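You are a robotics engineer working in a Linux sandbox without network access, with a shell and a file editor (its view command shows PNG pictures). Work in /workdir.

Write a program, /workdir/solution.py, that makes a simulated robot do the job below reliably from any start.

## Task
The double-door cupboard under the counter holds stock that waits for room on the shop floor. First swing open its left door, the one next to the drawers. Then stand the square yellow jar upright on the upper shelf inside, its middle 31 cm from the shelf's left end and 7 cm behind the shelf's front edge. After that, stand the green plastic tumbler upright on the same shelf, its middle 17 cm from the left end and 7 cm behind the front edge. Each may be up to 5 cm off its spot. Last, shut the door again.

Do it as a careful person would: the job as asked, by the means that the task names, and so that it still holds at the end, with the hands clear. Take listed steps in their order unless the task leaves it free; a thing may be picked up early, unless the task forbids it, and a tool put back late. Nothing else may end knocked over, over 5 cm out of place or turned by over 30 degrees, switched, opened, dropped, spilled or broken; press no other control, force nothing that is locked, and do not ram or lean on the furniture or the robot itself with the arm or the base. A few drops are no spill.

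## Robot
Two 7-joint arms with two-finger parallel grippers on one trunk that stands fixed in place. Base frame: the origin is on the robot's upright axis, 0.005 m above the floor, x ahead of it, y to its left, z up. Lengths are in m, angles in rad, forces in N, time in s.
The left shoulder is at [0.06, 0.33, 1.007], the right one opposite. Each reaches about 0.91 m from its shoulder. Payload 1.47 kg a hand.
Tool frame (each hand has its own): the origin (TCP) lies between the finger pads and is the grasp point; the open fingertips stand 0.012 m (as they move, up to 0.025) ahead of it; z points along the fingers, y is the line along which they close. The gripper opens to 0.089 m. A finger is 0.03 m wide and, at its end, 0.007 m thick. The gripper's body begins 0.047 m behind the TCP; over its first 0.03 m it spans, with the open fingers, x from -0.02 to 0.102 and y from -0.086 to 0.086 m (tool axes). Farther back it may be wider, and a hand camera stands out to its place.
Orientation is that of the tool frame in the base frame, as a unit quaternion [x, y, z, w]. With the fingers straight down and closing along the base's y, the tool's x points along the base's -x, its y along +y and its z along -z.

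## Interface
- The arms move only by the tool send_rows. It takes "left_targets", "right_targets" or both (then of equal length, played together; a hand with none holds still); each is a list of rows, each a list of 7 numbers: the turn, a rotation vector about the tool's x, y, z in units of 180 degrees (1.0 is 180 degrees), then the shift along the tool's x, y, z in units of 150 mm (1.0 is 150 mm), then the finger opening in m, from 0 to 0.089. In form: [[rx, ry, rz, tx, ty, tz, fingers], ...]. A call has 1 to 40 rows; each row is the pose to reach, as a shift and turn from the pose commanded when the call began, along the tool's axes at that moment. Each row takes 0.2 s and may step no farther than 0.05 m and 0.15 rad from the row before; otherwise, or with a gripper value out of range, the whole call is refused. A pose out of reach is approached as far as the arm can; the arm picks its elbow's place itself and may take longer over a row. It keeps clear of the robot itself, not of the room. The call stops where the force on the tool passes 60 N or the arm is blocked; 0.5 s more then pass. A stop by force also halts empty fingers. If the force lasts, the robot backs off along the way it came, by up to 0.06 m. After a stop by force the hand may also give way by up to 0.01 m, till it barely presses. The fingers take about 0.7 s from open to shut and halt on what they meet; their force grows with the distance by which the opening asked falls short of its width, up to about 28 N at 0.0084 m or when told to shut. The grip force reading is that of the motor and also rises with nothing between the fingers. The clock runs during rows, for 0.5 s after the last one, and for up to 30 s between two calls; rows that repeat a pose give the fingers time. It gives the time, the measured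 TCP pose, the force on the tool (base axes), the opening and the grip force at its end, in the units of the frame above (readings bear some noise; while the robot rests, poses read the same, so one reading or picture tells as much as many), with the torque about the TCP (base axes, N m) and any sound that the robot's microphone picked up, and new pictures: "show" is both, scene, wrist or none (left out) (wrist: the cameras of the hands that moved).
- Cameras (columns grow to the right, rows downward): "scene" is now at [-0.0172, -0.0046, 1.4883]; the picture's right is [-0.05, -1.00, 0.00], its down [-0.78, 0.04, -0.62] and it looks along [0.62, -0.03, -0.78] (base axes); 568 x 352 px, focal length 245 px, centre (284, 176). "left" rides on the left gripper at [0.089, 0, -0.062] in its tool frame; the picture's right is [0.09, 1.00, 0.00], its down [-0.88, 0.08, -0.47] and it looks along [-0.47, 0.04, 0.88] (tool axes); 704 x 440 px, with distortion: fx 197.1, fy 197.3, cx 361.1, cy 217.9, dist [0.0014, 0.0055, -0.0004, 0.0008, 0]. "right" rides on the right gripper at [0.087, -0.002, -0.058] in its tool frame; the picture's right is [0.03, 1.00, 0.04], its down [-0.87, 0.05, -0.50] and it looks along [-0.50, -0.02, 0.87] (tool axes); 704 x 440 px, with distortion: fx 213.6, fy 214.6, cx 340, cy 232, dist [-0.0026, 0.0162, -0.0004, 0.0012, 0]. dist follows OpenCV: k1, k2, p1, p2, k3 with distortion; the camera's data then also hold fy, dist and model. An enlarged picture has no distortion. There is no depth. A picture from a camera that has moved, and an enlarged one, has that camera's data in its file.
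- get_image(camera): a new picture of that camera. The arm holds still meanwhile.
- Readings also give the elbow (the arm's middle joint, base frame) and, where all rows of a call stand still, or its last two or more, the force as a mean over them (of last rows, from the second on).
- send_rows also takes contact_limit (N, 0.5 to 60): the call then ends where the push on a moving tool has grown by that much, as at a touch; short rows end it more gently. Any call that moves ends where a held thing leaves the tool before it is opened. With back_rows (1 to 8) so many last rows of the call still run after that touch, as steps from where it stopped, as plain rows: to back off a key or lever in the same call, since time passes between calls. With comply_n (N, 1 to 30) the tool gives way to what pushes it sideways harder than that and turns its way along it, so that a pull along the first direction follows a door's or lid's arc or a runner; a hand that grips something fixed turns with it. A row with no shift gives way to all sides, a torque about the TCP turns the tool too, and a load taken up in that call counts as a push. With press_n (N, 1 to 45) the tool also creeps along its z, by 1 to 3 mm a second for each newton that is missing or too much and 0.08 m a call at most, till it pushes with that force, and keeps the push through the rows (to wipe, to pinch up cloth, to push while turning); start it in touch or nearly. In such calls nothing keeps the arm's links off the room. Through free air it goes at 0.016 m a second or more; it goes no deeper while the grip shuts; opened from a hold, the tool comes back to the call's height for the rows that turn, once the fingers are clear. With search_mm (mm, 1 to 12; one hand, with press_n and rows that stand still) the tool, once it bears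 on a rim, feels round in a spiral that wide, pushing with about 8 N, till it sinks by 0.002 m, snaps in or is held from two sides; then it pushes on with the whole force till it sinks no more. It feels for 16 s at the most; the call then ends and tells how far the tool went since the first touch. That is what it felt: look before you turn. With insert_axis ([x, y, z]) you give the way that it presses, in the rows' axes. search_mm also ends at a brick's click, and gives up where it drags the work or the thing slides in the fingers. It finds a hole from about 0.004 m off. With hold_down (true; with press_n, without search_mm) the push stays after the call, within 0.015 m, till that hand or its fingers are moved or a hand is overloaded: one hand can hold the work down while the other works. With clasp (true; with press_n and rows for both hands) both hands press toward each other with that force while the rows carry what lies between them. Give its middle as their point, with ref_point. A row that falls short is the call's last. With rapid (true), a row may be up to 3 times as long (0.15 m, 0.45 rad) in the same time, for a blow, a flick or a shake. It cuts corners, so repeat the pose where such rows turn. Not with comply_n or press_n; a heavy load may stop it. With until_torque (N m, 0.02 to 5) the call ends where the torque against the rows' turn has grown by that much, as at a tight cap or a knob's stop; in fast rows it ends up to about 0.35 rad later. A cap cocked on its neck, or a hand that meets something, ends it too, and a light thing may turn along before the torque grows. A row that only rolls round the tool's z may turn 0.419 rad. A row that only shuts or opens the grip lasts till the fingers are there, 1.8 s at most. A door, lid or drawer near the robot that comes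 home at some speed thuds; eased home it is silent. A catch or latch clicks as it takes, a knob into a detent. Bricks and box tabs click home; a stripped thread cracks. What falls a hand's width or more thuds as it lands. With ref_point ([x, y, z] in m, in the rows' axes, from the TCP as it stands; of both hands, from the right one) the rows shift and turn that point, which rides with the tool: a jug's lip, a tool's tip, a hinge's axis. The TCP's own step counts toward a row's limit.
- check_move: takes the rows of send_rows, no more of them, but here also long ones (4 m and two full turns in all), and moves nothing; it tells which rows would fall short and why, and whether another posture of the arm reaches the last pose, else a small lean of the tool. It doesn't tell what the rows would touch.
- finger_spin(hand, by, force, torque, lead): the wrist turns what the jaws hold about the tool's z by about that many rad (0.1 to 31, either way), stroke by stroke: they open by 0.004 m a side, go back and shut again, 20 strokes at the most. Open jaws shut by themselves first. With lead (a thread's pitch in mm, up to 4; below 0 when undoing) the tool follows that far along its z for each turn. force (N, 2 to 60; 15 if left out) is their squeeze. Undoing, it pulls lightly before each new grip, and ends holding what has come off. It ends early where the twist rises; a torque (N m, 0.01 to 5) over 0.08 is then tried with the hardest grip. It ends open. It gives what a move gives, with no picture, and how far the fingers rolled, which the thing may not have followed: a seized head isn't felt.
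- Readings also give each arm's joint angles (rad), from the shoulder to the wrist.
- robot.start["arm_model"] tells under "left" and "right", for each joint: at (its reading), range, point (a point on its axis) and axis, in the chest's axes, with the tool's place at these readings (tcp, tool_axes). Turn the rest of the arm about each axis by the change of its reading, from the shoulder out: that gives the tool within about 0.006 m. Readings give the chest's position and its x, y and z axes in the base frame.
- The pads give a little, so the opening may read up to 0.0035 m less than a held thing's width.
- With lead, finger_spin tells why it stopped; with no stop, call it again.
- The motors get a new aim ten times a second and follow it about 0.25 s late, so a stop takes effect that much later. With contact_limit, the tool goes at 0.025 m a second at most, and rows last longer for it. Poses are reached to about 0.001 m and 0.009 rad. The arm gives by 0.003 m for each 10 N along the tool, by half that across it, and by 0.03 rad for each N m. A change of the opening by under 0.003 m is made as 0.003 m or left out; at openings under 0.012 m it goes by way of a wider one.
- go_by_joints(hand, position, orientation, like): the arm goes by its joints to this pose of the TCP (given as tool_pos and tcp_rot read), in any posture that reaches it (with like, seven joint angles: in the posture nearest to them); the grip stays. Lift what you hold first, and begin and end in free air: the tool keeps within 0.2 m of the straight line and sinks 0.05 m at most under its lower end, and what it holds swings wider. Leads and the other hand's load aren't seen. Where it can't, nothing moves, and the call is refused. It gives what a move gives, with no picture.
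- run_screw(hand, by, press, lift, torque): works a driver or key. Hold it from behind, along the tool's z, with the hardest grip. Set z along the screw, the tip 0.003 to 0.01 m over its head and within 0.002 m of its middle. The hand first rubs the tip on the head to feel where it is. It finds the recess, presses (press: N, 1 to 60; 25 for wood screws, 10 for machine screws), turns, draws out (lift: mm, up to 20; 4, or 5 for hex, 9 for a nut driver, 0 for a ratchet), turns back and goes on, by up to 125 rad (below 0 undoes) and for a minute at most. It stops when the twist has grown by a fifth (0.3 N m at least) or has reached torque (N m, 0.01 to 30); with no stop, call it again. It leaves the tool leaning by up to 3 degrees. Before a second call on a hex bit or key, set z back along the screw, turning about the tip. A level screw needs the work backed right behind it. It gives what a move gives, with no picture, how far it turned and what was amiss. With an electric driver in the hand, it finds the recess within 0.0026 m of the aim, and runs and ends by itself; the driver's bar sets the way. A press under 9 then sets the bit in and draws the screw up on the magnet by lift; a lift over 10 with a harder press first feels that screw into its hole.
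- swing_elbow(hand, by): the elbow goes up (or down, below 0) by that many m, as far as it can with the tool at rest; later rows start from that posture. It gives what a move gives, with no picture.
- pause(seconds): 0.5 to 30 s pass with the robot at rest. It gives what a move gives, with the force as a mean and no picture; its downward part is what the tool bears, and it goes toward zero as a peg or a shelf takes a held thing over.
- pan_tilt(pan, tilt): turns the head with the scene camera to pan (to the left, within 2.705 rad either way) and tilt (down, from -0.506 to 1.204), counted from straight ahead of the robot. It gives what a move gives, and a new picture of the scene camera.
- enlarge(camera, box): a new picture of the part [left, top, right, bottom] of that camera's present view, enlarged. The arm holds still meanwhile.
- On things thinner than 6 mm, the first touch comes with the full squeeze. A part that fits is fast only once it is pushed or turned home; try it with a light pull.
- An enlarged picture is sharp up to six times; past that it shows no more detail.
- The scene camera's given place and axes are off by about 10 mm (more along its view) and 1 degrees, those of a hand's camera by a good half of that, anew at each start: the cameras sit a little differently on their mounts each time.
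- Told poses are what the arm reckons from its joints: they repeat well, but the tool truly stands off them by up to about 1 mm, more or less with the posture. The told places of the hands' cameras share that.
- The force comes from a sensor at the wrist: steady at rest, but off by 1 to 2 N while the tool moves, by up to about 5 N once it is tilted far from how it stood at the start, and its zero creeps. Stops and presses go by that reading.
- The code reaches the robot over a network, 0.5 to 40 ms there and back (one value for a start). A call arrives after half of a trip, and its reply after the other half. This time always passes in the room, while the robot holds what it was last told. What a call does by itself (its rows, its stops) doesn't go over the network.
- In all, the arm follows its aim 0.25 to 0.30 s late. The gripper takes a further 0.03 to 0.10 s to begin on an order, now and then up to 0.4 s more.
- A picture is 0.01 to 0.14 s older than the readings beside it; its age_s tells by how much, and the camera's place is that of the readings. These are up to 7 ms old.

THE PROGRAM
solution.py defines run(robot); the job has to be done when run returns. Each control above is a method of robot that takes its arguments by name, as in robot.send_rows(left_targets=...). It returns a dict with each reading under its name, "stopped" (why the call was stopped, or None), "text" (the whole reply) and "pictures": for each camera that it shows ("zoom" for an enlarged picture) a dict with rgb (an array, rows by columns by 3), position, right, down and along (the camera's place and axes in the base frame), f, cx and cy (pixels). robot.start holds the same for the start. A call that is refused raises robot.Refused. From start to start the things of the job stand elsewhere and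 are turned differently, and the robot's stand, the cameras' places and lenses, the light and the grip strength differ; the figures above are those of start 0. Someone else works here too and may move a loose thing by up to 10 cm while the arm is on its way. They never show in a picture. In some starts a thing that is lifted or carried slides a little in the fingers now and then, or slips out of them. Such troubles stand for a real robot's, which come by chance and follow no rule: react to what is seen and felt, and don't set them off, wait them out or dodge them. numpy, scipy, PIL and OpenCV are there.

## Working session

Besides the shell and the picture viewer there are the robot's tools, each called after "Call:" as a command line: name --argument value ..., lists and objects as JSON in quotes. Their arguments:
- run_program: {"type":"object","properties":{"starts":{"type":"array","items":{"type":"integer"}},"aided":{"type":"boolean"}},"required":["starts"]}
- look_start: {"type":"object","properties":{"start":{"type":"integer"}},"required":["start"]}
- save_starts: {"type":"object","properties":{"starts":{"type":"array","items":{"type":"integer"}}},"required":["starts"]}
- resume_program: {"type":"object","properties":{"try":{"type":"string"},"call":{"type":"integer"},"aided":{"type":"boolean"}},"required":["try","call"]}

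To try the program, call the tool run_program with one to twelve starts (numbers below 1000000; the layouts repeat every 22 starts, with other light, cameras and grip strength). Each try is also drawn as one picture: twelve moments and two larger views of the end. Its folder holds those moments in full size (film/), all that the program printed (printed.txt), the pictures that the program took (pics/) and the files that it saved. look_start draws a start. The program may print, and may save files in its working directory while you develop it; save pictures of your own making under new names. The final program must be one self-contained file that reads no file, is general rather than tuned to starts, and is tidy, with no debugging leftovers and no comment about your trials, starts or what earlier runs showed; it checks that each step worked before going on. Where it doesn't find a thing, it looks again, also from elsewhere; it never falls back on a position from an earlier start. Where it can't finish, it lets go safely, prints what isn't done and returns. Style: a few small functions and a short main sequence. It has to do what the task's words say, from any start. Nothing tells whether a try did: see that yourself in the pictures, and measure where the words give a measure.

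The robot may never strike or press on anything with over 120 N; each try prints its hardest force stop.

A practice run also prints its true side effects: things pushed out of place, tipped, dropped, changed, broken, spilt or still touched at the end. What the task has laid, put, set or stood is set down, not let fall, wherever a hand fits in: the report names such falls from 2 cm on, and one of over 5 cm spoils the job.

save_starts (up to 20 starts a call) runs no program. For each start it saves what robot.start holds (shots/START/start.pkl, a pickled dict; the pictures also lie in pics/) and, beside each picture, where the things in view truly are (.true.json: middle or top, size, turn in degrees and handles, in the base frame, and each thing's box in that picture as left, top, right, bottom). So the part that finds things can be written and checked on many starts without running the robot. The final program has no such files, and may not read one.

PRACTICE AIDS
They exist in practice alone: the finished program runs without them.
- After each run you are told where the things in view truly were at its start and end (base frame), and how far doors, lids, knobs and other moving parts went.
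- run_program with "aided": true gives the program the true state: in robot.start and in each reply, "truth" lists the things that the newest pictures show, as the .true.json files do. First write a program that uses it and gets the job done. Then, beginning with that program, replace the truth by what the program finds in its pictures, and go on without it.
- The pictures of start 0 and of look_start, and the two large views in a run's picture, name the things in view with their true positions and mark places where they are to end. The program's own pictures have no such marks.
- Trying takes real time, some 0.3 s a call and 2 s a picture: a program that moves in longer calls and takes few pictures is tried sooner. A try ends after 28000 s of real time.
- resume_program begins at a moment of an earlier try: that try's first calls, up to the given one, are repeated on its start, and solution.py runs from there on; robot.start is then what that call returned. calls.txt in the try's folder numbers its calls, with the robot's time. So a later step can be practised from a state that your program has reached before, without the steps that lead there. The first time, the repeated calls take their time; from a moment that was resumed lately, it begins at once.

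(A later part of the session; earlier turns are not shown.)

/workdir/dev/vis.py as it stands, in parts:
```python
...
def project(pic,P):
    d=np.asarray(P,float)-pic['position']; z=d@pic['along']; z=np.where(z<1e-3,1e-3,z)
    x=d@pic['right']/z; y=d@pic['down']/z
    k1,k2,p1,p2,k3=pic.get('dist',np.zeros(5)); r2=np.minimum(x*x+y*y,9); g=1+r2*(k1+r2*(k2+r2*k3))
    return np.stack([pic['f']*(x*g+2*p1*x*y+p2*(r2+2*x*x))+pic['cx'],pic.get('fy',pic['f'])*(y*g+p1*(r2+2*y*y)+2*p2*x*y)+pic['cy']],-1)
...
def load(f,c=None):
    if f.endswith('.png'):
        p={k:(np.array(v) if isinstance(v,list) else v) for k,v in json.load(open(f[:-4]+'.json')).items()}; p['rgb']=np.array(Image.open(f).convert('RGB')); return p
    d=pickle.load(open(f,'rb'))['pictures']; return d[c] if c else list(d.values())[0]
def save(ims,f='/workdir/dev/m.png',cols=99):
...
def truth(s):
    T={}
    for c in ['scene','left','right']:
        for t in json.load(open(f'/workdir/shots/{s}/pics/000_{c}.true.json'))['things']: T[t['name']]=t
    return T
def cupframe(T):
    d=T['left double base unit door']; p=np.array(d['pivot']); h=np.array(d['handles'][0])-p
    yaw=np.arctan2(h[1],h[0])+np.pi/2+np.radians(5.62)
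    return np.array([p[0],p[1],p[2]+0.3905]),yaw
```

Call:
run_program --starts '[10]' --aided true

```text
start 10: the program ran to its end; ended at 35 s after 30 calls; force stops 0; side effects: cupboard door1 is still touched; picture: runs/007_start10/film.png
truly, at the start (base frame, m): left double base unit door middle [0.722, 0.035, 0.52], turned to 0.0 degrees (shut 0.0, open 108.0); square jar middle [0.794, -0.389, 0.966], turned 134.0 degrees; plastic tumbler middle [0.781, 0.019, 0.969], turned 49.0 degrees
truly, at the end (base frame, m): left double base unit door middle [0.655, 0.046, 0.52], turned to 17.5 degrees (shut 0.0, open 108.0); square jar middle [0.794, -0.389, 0.966], turned 134.0 degrees; top double base unit shelf top [0.998, -0.204, 0.53], turned -93.0 degrees; plastic tumbler middle [0.781, 0.019, 0.969], turned 49.0 degrees; right double base unit door middle [0.699, -0.413, 0.52], turned to 0.0 degrees (shut 0.0, open 108.0)
truly, parts that move: left double base unit door turns from 0 (shut) to 108 (open) degrees: 0 at the start, 0 to 17.5 on the way, 17.5 at the end; right double base unit door turns from 0 (shut) to 108 (open) degrees: 0 at the start, 0 to 0 on the way, 0 at the end
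761871338
joints right t 18.6 stop None p [0.5635, -0.1336, 0.757] q [0.258, 0.885, 0.222, 2.395, 0.223, -1.23, -0.159] F [0.0, -0.3, 0.0] o 0.0887 0.0
   like [ 0.26   0.883  0.222  2.395  0.23  -1.225 -0.159]
   real 0.8207404613494873
rows right t 23.1 stop None p [0.6617, -0.1397, 0.7562] q [0.276, 0.983, 0.175, 2.061, 0.314, -1.052, -0.195] F [0.0, -0.3, -0.1] o 0.06 0.2
rows right t 24.2 stop None p [0.6616, -0.1399, 0.7561] q [0.274, 0.983, 0.175, 2.061, 0.312, -1.052, -0.194] F [-0.1, -0.3, 0.0] o 0.0113 19.8
.1271]
right joints allow a turn about the tool's z of: [4.887, -5.236]
chest position: [-0.0, -0.0, 1.007]
chest axes: [[1.0, 0.0, 0.0], [0.0, 1.0, 0.0], [0.0, 0.0, 1.0]]
head pan, tilt: [0.0, 0.901]
rows right t 24.9 stop None p [0.6594, -0.1394, 0.7563] q [0.272, 0.981, 0.176, 2.068, 0.305, -1.059, -0.188] F [3.4, -0.2, -0.2] o 0.0113 19.7
[0.3, None, None, 0.0] ['stopped', 'text', 't', 'chest position', 'chest axes', 'head pan, tilt', 'truth', 'pictures'] None
rows right t 25.7 stop None p [0.6554, -0.1391, 0.7562] q [0.264, 0.976, 0.176, 2.087, 0.276, -1.07, -0.182] F [7.8, -1.0, -0.4] o 0.0113 19.6
[0.8, None, None, 0.0] ['stopped', 'text', 't', 'chest position', 'chest axes', 'head pan, tilt', 'truth', 'pictures'] None
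rows right t 26.6 stop None p [0.6422, -0.1365, 0.7563] q [0.253, 0.951, 0.182, 2.143, 0.236, -1.077, -0.173] F [7.4, -2.4, 0.2] o 0.0113 20.3
[2.7, None, None, 0.0] ['stopped', 'text', 't', 'chest position', 'chest axes', 'head pan, tilt', 'truth', 'pictures'] None
rows right t 27.7 stop None p [0.6207, -0.1318, 0.7565] q [0.243, 0.904, 0.188, 2.227, 0.192, -1.07, -0.171] F [3.7, -3.7, -0.8] o 0.0116 19.9
[5.9, None, None, 0.0] ['stopped', 'text', 't', 'chest position', 'chest axes', 'head pan, tilt', 'truth', 'pictures'] None
rows right t 29.0 stop None p [0.581, -0.1193, 0.7567] q [0.232, 0.834, 0.202, 2.361, 0.11, -1.066, -0.173] F [-1.2, -4.9, 0.2] o 0.0116 20.3
[11.8, None, None, 0.0] ['stopped', 'text', 't', 'chest position', 'chest axes', 'head pan, tilt', 'truth', 'pictures'] None
rows right t 30.3 stop None p [0.5456, -0.1035, 0.7568] q [0.234, 0.782, 0.216, 2.459, 0.047, -1.058, -0.183] F [-2.1, -5.2, 0.6] o 0.0119 19.7
[17.5, None, None, 0.0] ['stopped', 'text', 't', 'chest position', 'chest axes', 'head pan, tilt', 'truth', 'pictures'] None
rows right t 31.9 stop None p [0.5452, -0.1033, 0.7568] q [0.234, 0.782, 0.216, 2.459, 0.049, -1.058, -0.183] F [0.0, 0.2, 0.1] o 0.0496 0.0
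[17.5, None, None, None, 0.0]
```

```bash
cd /workdir/runs/007_start10 && head -26 printed.txt | cut -c1-200; ls *.pkl; cd /workdir/dev; python3 -c "
from vis import *
import glob
F=sorted(glob.glob('../runs/007_start10/v*.pkl'))
save([load(F[i])['rgb'] for i in (0,1,2,3,7,8)],cols=2)"
```

```text
joints right t 3.4 stop None p [0.3566, -0.3305, 1.1099] q [0.007, -0.602, -0.007, 2.171, 0.0, 1.567, 0.005] F [-0.5, 0.3, -0.1] o 0.0887 0.1
   like [ 0.    -0.6    0.     2.17   0.     1.571  0.   ]
   real 2.9258334636688232
refused it found no way there; nothing moved
   real 0.06006217002868652
joints right t 7.0 stop None p [0.3333, 0.015, 0.9561] q [0.876, -0.298, 0.026, 2.498, 0.002, 0.604, 0.007] F [-0.6, 0.0, 0.3] o 0.0887 0.1
   like [ 0.9 -0.3  0.   2.5  0.   0.6  0. ]
   real 1.5811502933502197
joints left t 11.5 stop None p [0.3755, 0.5887, 1.1507] q [-0.3, -0.951, -0.429, 2.731, -0.075, 0.269, -0.312] F [-0.4, -0.1, 0.0] o 0.0887 0.1
   like [-0.3  -0.95 -0.43  2.73 -0.09  0.27 -0.3 ]
   real 2.470747947692871
joints right t 15.7 stop None p [0.5641, -0.1344, 0.7565] q [0.26, 0.883, 0.222, 2.395, 0.23, -1.225, -0.159] F [-0.7, 0.3, -0.1] o 0.0887 0.0
   like [ 0.2508  0.8855  0.2312  2.3936  0.2312 -1.2269 -0.1658]
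   real 2.3489742279052734
joints right t 16.6 stop None p [0.541, -0.0837, 0.7566] q [0.368, 0.885, 0.216, 2.393, 0.234, -1.229, -0.152] F [-0.9, 0.6, 0.2] o 0.0887 0.1
   like [ 0.36   0.883  0.222  2.395  0.23  -1.225 -0.159]
   real 0.6734414100646973
joints right t 17.5 stop None p [0.5408, -0.0842, 0.7553] q [0.559, 0.885, 0.024, 2.393, 0.229, -1.229, -0.159] F [-0.3, -0.2, 0.0] o 0.0887 0.0
   like [ 0.56   0.883  0.022  2.395  0.23  -1.225 -0.159]
   real 0.7378370761871338
joints right t 18.6 stop None p [0.5635, -0.1336, 0.757] q [0.258, 0.885, 0.222, 2.395, 0.223, -1.23, -0.159] F [0.0, -0.3, 0.0] o 0.0887 0.0
   like [ 0.26   0.883  0.222  2.395  0.23  -1.225 -0.159]
   real 0.8207404613494873
rows right t 23.1 stop None p [0.6617, -0.1397, 0.7562] q [0.276, 0.983, 0.175, 2.061, 0.314, -1.052, -0.195] F [0.0, -0.3, -0.1] o 0.06 0.2
rows right t 24.2 stop None p [0.6616, -0.1399, 0.7561] q [0.274, 0.983, 0.175, 2.061, 0.312, -1.052, -0.194] F [-0.1, -0.3, 0.0] o 0.0113 19.8
.1271]
v01_left.pkl
v02_scene.pkl
v03_left.pkl
v04_scene.pkl
v05_right.pkl
v06_right.pkl
v07_right.pkl
v08_right.pkl
v09_scene.pkl
```

View /workdir/dev/m.png

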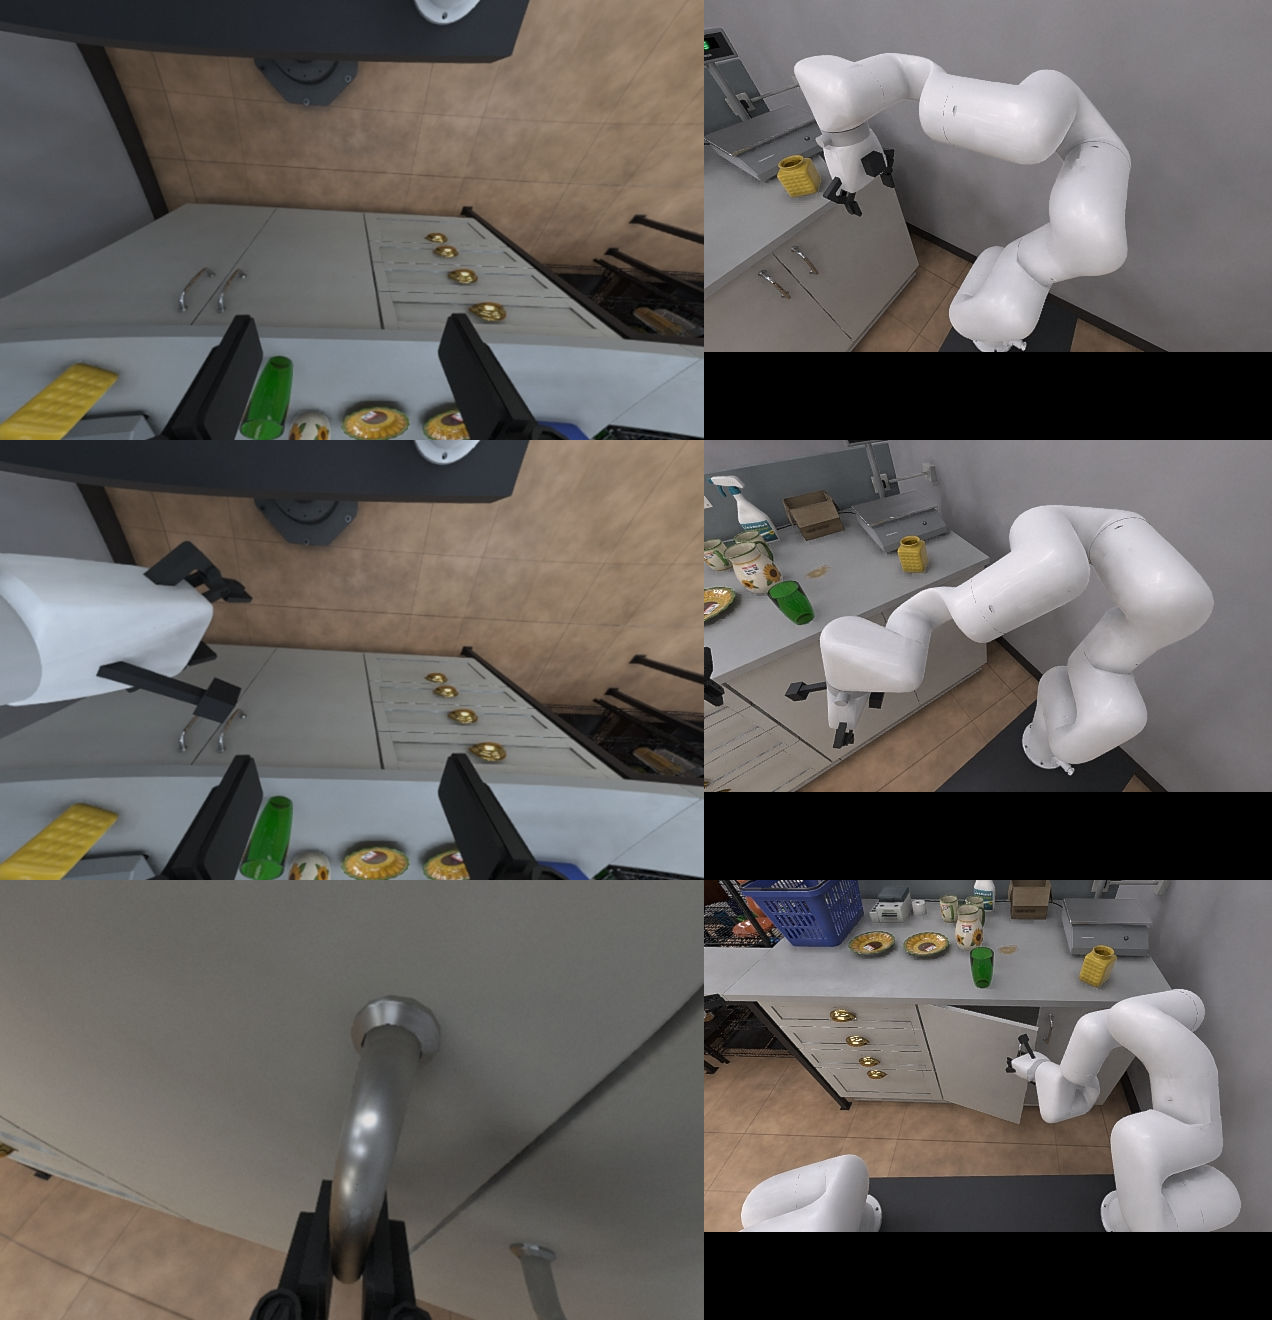

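```bash
cd /workdir/dev && cat > p1_arm.py <<'E'
"""Open the cupboard's left door, stand the jar and the tumbler on the upper shelf, shut the door.

Cupboard frame: the origin is on the left door's hinge, level with the counter top;
x runs to the right along the front, y into the cupboard, z up.
"""
from dataclasses import dataclass, replace

import cv2
import numpy as np
from scipy.linalg import solveh_banded
from scipy.ndimage import map_coordinates
from scipy.optimize import least_squares
from scipy.spatial.transform import Rotation

HANDS = ("right", "left")
UP = np.array([0.0, 0.0, 1.0])
OPEN = 0.089

# The arm's links as capsules: (joints that move it, one end, other end, radius),
# measured from the shoulder with the arm folded as in FOLDED.
FOLDED = np.array([0, 0, 0, np.pi, 0, 0, 0])
LINKS = [
    (0, (0, 0, -.24), (0, 0, -.12), .060),
    (1, (0, 0, -.06), (0, -.015, 0), .055),
    (2, (0, .075, 0), (0, .075, .11), .052),
    (2, (0, 0, .115), (0, 0, .185), .050),
    (3, (.015, -.035, .23), (.052, -.06, .293), .046),
    (4, (.052, .015, .293), (.09, .015, .275), .046),
    (4, (.13, 0, .245), (.13, 0, .115), .045),
    (5, (.13, -.015, .07), (.13, -.055, .02), .036),
    (5, (.13, -.06, -.02), (.13, -.06, -.05), .042),
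    (6, (.13, 0, -.05), (.17, 0, -.05), .046),
    (6, (.206, 0, -.035), (.206, 0, -.12), .044),
]
# The gripper's body and camera as balls in the tool frame: (x, y, z, radius).
PALM = [(0, 0, -.135, .044), (0, .02, -.10, .038), (0, -.02, -.10, .038), (0, .025, -.07, .026),
        (0, -.025, -.07, .026), (.055, 0, -.105, .016), (.089, 0, -.068, .024)]


def turn_z(angle):
    return Rotation.from_rotvec(np.multiply.outer(angle, UP)).as_matrix()


def unit(v):
    return v / np.linalg.norm(v, axis=-1, keepdims=True)


def finger_balls(opening):
    """Both fingers as balls in the tool frame, the two tips last."""
    half, ahead = opening / 2, .013 * (1 - (opening / OPEN) ** 2)
    finger = [(half + .024, ahead - .06, .02), (half + .006, ahead - .028, .017),
              (half + .002, ahead - .001, .015)]
    return [(0, side * y, z, r) for y, z, r in finger for side in (1, -1)]


class Arm:
    """Kinematics and shape of one arm, for many postures at once."""

    def __init__(self, start, hand):
        model, chest = start["arm_model"][hand], np.array(start["chest position"])
        self.low, self.high = np.array(model["range"]).T
        self.zero, self.axes = np.array(model["at"]), unit(np.array(model["axis"]))
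        self.points = model["point"] + chest
        self.tcp, self.tool = model["tcp"] + chest, np.array(model["tool_axes"]).T
        self.signs = np.array([-1, 1, -1, 1, -1, 1, -1]) if hand == "left" else np.ones(7)
        rot, shift = (a[0] for a in self.frames(FOLDED[None]))
        balls = [(k, rot[k].T @ (self.points[0] + p - shift[k]), r) for k, a, b, r in LINKS
                 for p in np.linspace(a, b, 2 + int(np.linalg.norm(np.subtract(a, b)) / .06))]
        self.link, self.centres, self.radii = (np.array(column) for column in zip(*balls))

    def frames(self, q):
        turns = Rotation.from_rotvec(((q - self.zero)[..., None] * self.axes).reshape(-1, 3))
        turns = turns.as_matrix().reshape(-1, 7, 3, 3)
        rot, shift = [np.tile(np.eye(3), (len(q), 1, 1))], [np.zeros((len(q), 3))]
        for k, point in enumerate(self.points):
            rot.append(rot[k] @ turns[:, k])
            shift.append(shift[k] + (rot[k] - rot[k + 1]) @ point)
        return np.stack(rot, 1), np.stack(shift, 1)

    def forward(self, q):
        """The tool's position and axes, and the centres of the links' balls."""
        rot, shift = self.frames(np.atleast_2d(q))
        centres = np.einsum("nbij,bj->nbi", rot[:, self.link], self.centres) + shift[:, self.link]
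        return rot[:, 7] @ self.tcp + shift[:, 7], rot[:, 7] @ self.tool, centres
E
cat > ov.py <<'E'
from vis import *
from p1_arm import *
def overlay(d,cam,arms,s=1.5):
    pic=d['pictures'][cam]; im=cv2.resize(pic['rgb'],None,fx=s,fy=s)
    for h,a in arms.items():
        p,R,c=(v[0] for v in a.forward(np.array(d[h+'_joint angles'])))
        hb=np.array(PALM+finger_balls(d[h+'_opening']))
        C=np.vstack([c,p+hb[:,:3]@R.T]); r=np.r_[a.radii,hb[:,3]]
        m=np.zeros(im.shape[:2],np.uint8)
        for c,r in zip(C,r):
            v=c-pic['position']; D=np.linalg.norm(v); v/=D
            if h==cam or (c-pic['position'])@pic['along']<r*1.2: continue
            e1=unit(np.cross(v,[.1,.2,1]));e2=np.cross(v,e1);t=np.linspace(0,6.283,30)[:,None]
            uv=project(pic,c+r/np.sqrt(1-(r/D)**2)*(np.cos(t)*e1+np.sin(t)*e2))*s
            cv2.fillPoly(m,[uv.astype(np.int32)],1)
            cv2.circle(im,tuple((project(pic,c)*s).astype(int).tolist()),2,(0,0,255),-1)
        cv2.drawContours(im,cv2.findContours(m,cv2.RETR_LIST,1)[0],-1,(255,0,0))
    return im
if __name__=='__main__':
    st=pickle.load(open('../shots/0/start.pkl','rb')); arms={h:Arm(st,h) for h in HANDS}
    L=lambda f:pickle.load(open(f,'rb'))
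    save([overlay(L(f),c,arms,s) for f,c,s in [('../runs/007_start10/v02_scene.pkl','scene',1.3),('../runs/007_start10/v04_scene.pkl','scene',1.3),('../runs/007_start10/v09_scene.pkl','scene',1.3),('../runs/005_start0/v11_scene.pkl','scene',1.3),('../runs/007_start10/v03_left.pkl','left',1),('../shots/6/start.pkl','scene',1.3)]],cols=2)
E
python3 ov.py
```

```text
(no output)
```

View /workdir/dev/m.png

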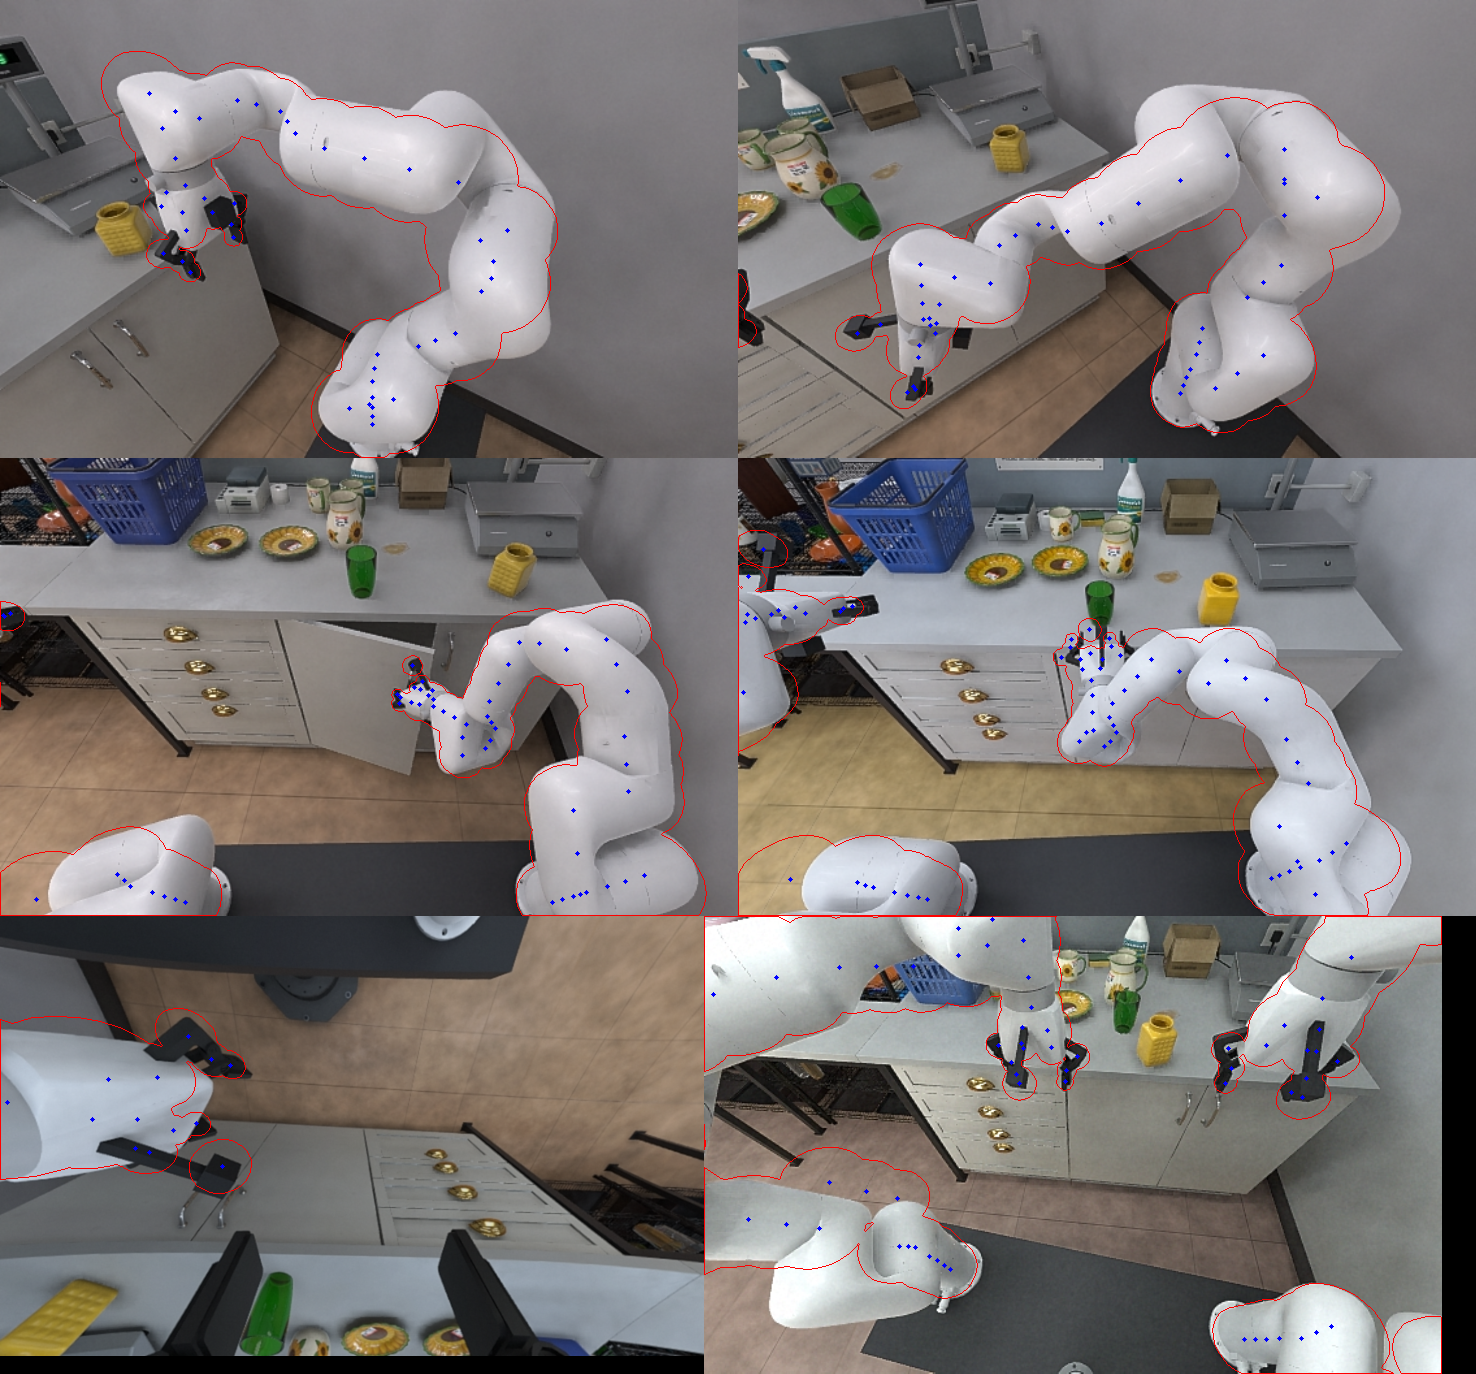

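```bash
cd /workdir/dev && python3 - <<'E'
s=open('p1_arm.py').read()
a=s.index('LINKS = ['); b=s.index('def turn_z')
s=s[:a]+'''LINKS = [
    (0, (0, 0, -.24), (0, 0, -.13), .060),
    (1, (0, 0, -.06), (0, -.01, -.005), .055),
    (2, (0, .075, 0), (0, .075, .11), .050),
    (2, (0, 0, .115), (0, 0, .17), .048),
    (3, (0, 0, .235), (.052, .005, .293), .046),
    (4, (.052, -.07, .293), (.13, -.065, .235), .043),
    (4, (.13, 0, .23), (.13, 0, .115), .043),
    (5, (.13, -.02, .065), (.13, -.055, .025), .036),
    (5, (.13, -.06, -.015), (.13, -.06, -.05), .042),
    (6, (.13, 0, -.05), (.17, 0, -.05), .045),
    (6, (.206, 0, -.04), (.206, 0, -.12), .043),
]
# The gripper's body and camera as balls in the tool frame: (x, y, z, radius).
PALM = [(0, 0, -.135, .044), (0, .02, -.10, .038), (0, -.02, -.10, .038), (0, .022, -.068, .025),
        (0, -.022, -.068, .025), (.055, 0, -.105, .016), (.089, 0, -.068, .024)]


'''+s[b:]
s=s.replace("self.points[0] + p - shift[k]","self.points[0] + p * mirror - shift[k]").replace("        rot, shift = (a[0] for","        mirror = [1, self.signs[0], 1]\n        rot, shift = (a[0] for")
open('p1_arm.py','w').write(s)
E
sed -i "s#('../runs/007_start10/v09_scene.pkl','scene',1.3),##; s#('../runs/007_start10/v03_left.pkl','left',1),##; s/1\.3/1.1/g" ov.py; python3 ov.py
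```

```text
(no output)
```

View /workdir/dev/m.png

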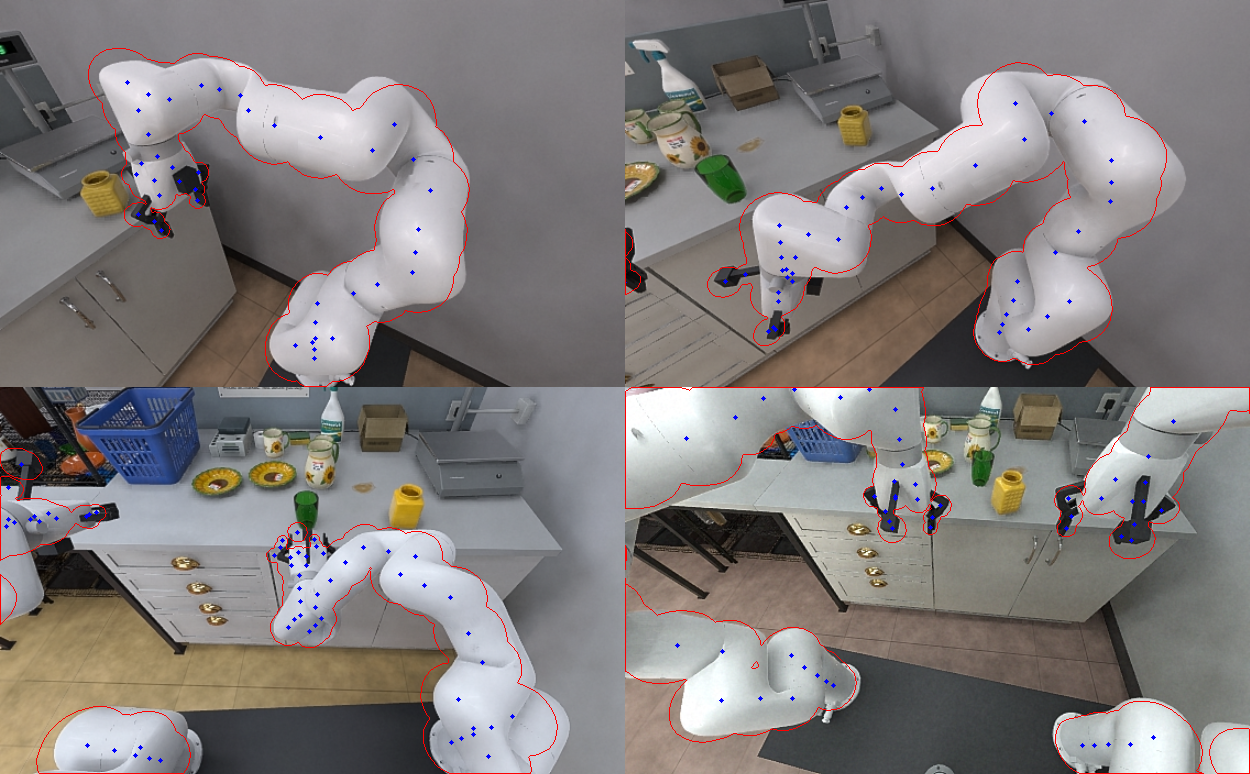

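```bash
cd /workdir/dev && python3 -c "
from vis import *
# median views over all starts: robot plate, counter top, cupboard front
A=[];B=[];C=[];D=[]
import warnings; warnings.simplefilter('ignore')
def raw(pic,o,e1,e2,a,b,res):
    A=np.arange(a[0],a[1],res);B=np.arange(b[1],b[0],-res)
    P=np.array(o)+A[None,:,None]*np.array(e1)+B[:,None,None]*np.array(e2)
    uv=project(pic,P).astype(np.float32)-0.5
    return cv2.remap(pic['rgb'].astype(np.float32),uv[...,0],uv[...,1],cv2.INTER_LINEAR,borderValue=(np.nan,)*3)
def grid(L,a,b,res,g):
    im=np.nan_to_num(np.nanmedian(np.array(L),0)).astype(np.uint8); ov=im.copy()
    for v in np.arange(np.ceil(a[0]/g),a[1]/g):
        c=int(round((v*g-a[0])/res)); cv2.line(ov,(c,0),(c,9999),(255,0,0),1); cv2.putText(im,'%g'%round(v*g*100),(c+1,10),0,.35,(0,0,255))
    for v in np.arange(np.ceil(b[0]/g),b[1]/g):
        c=int(round((b[1]-v*g)/res)); cv2.line(ov,(0,c),(9999,c),(255,0,0),1); cv2.putText(im,'%g'%round(v*g*100),(0,c-1),0,.35,(0,0,255))
    return cv2.addWeighted(im,.8,ov,.2,0)
pts=[]
for s in range(41):
    T=truth(s);o,yaw=cupframe(T);n=np.array([np.cos(yaw),np.sin(yaw),0]);r=np.array([n[1],-n[0],0]);z=[0,0,1]
    P=pickle.load(open(f'../shots/{s}/start.pkl','rb'))['pictures']
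    A.append(raw(P['left'],[0,0,.74],[0,-1,0],[1,0,0],(-.55,-.1),(0,.25),.001))
    if s<22:
      for c in P: B.append(raw(P[c],o,r,n,(-.7,1.0),(-.1,.6),.002))
      pts+=[((np.array(T[k]['centre'])-o)@r,(np.array(T[k]['centre'])-o)@n,k) for k in ('square jar','plastic tumbler')]
    C.append(raw(P['right'],o,r,z,(-.7,1.0),(-.85,.05),.002))
b=grid(B,(-.7,1),(-.1,.6),.002,.1)
for x,y,k in pts: cv2.circle(b,(int((x+.7)/.002),int((.6-y)/.002)),4,(255,120,0) if 'jar' in k else (0,255,0),-1)
save([b,grid(A,(-.55,-.1),(0,.25),.001,.02),grid(C,(-.7,1),(-.85,.05),.002,.1)],cols=2)
"
```

```text
(no output)
```

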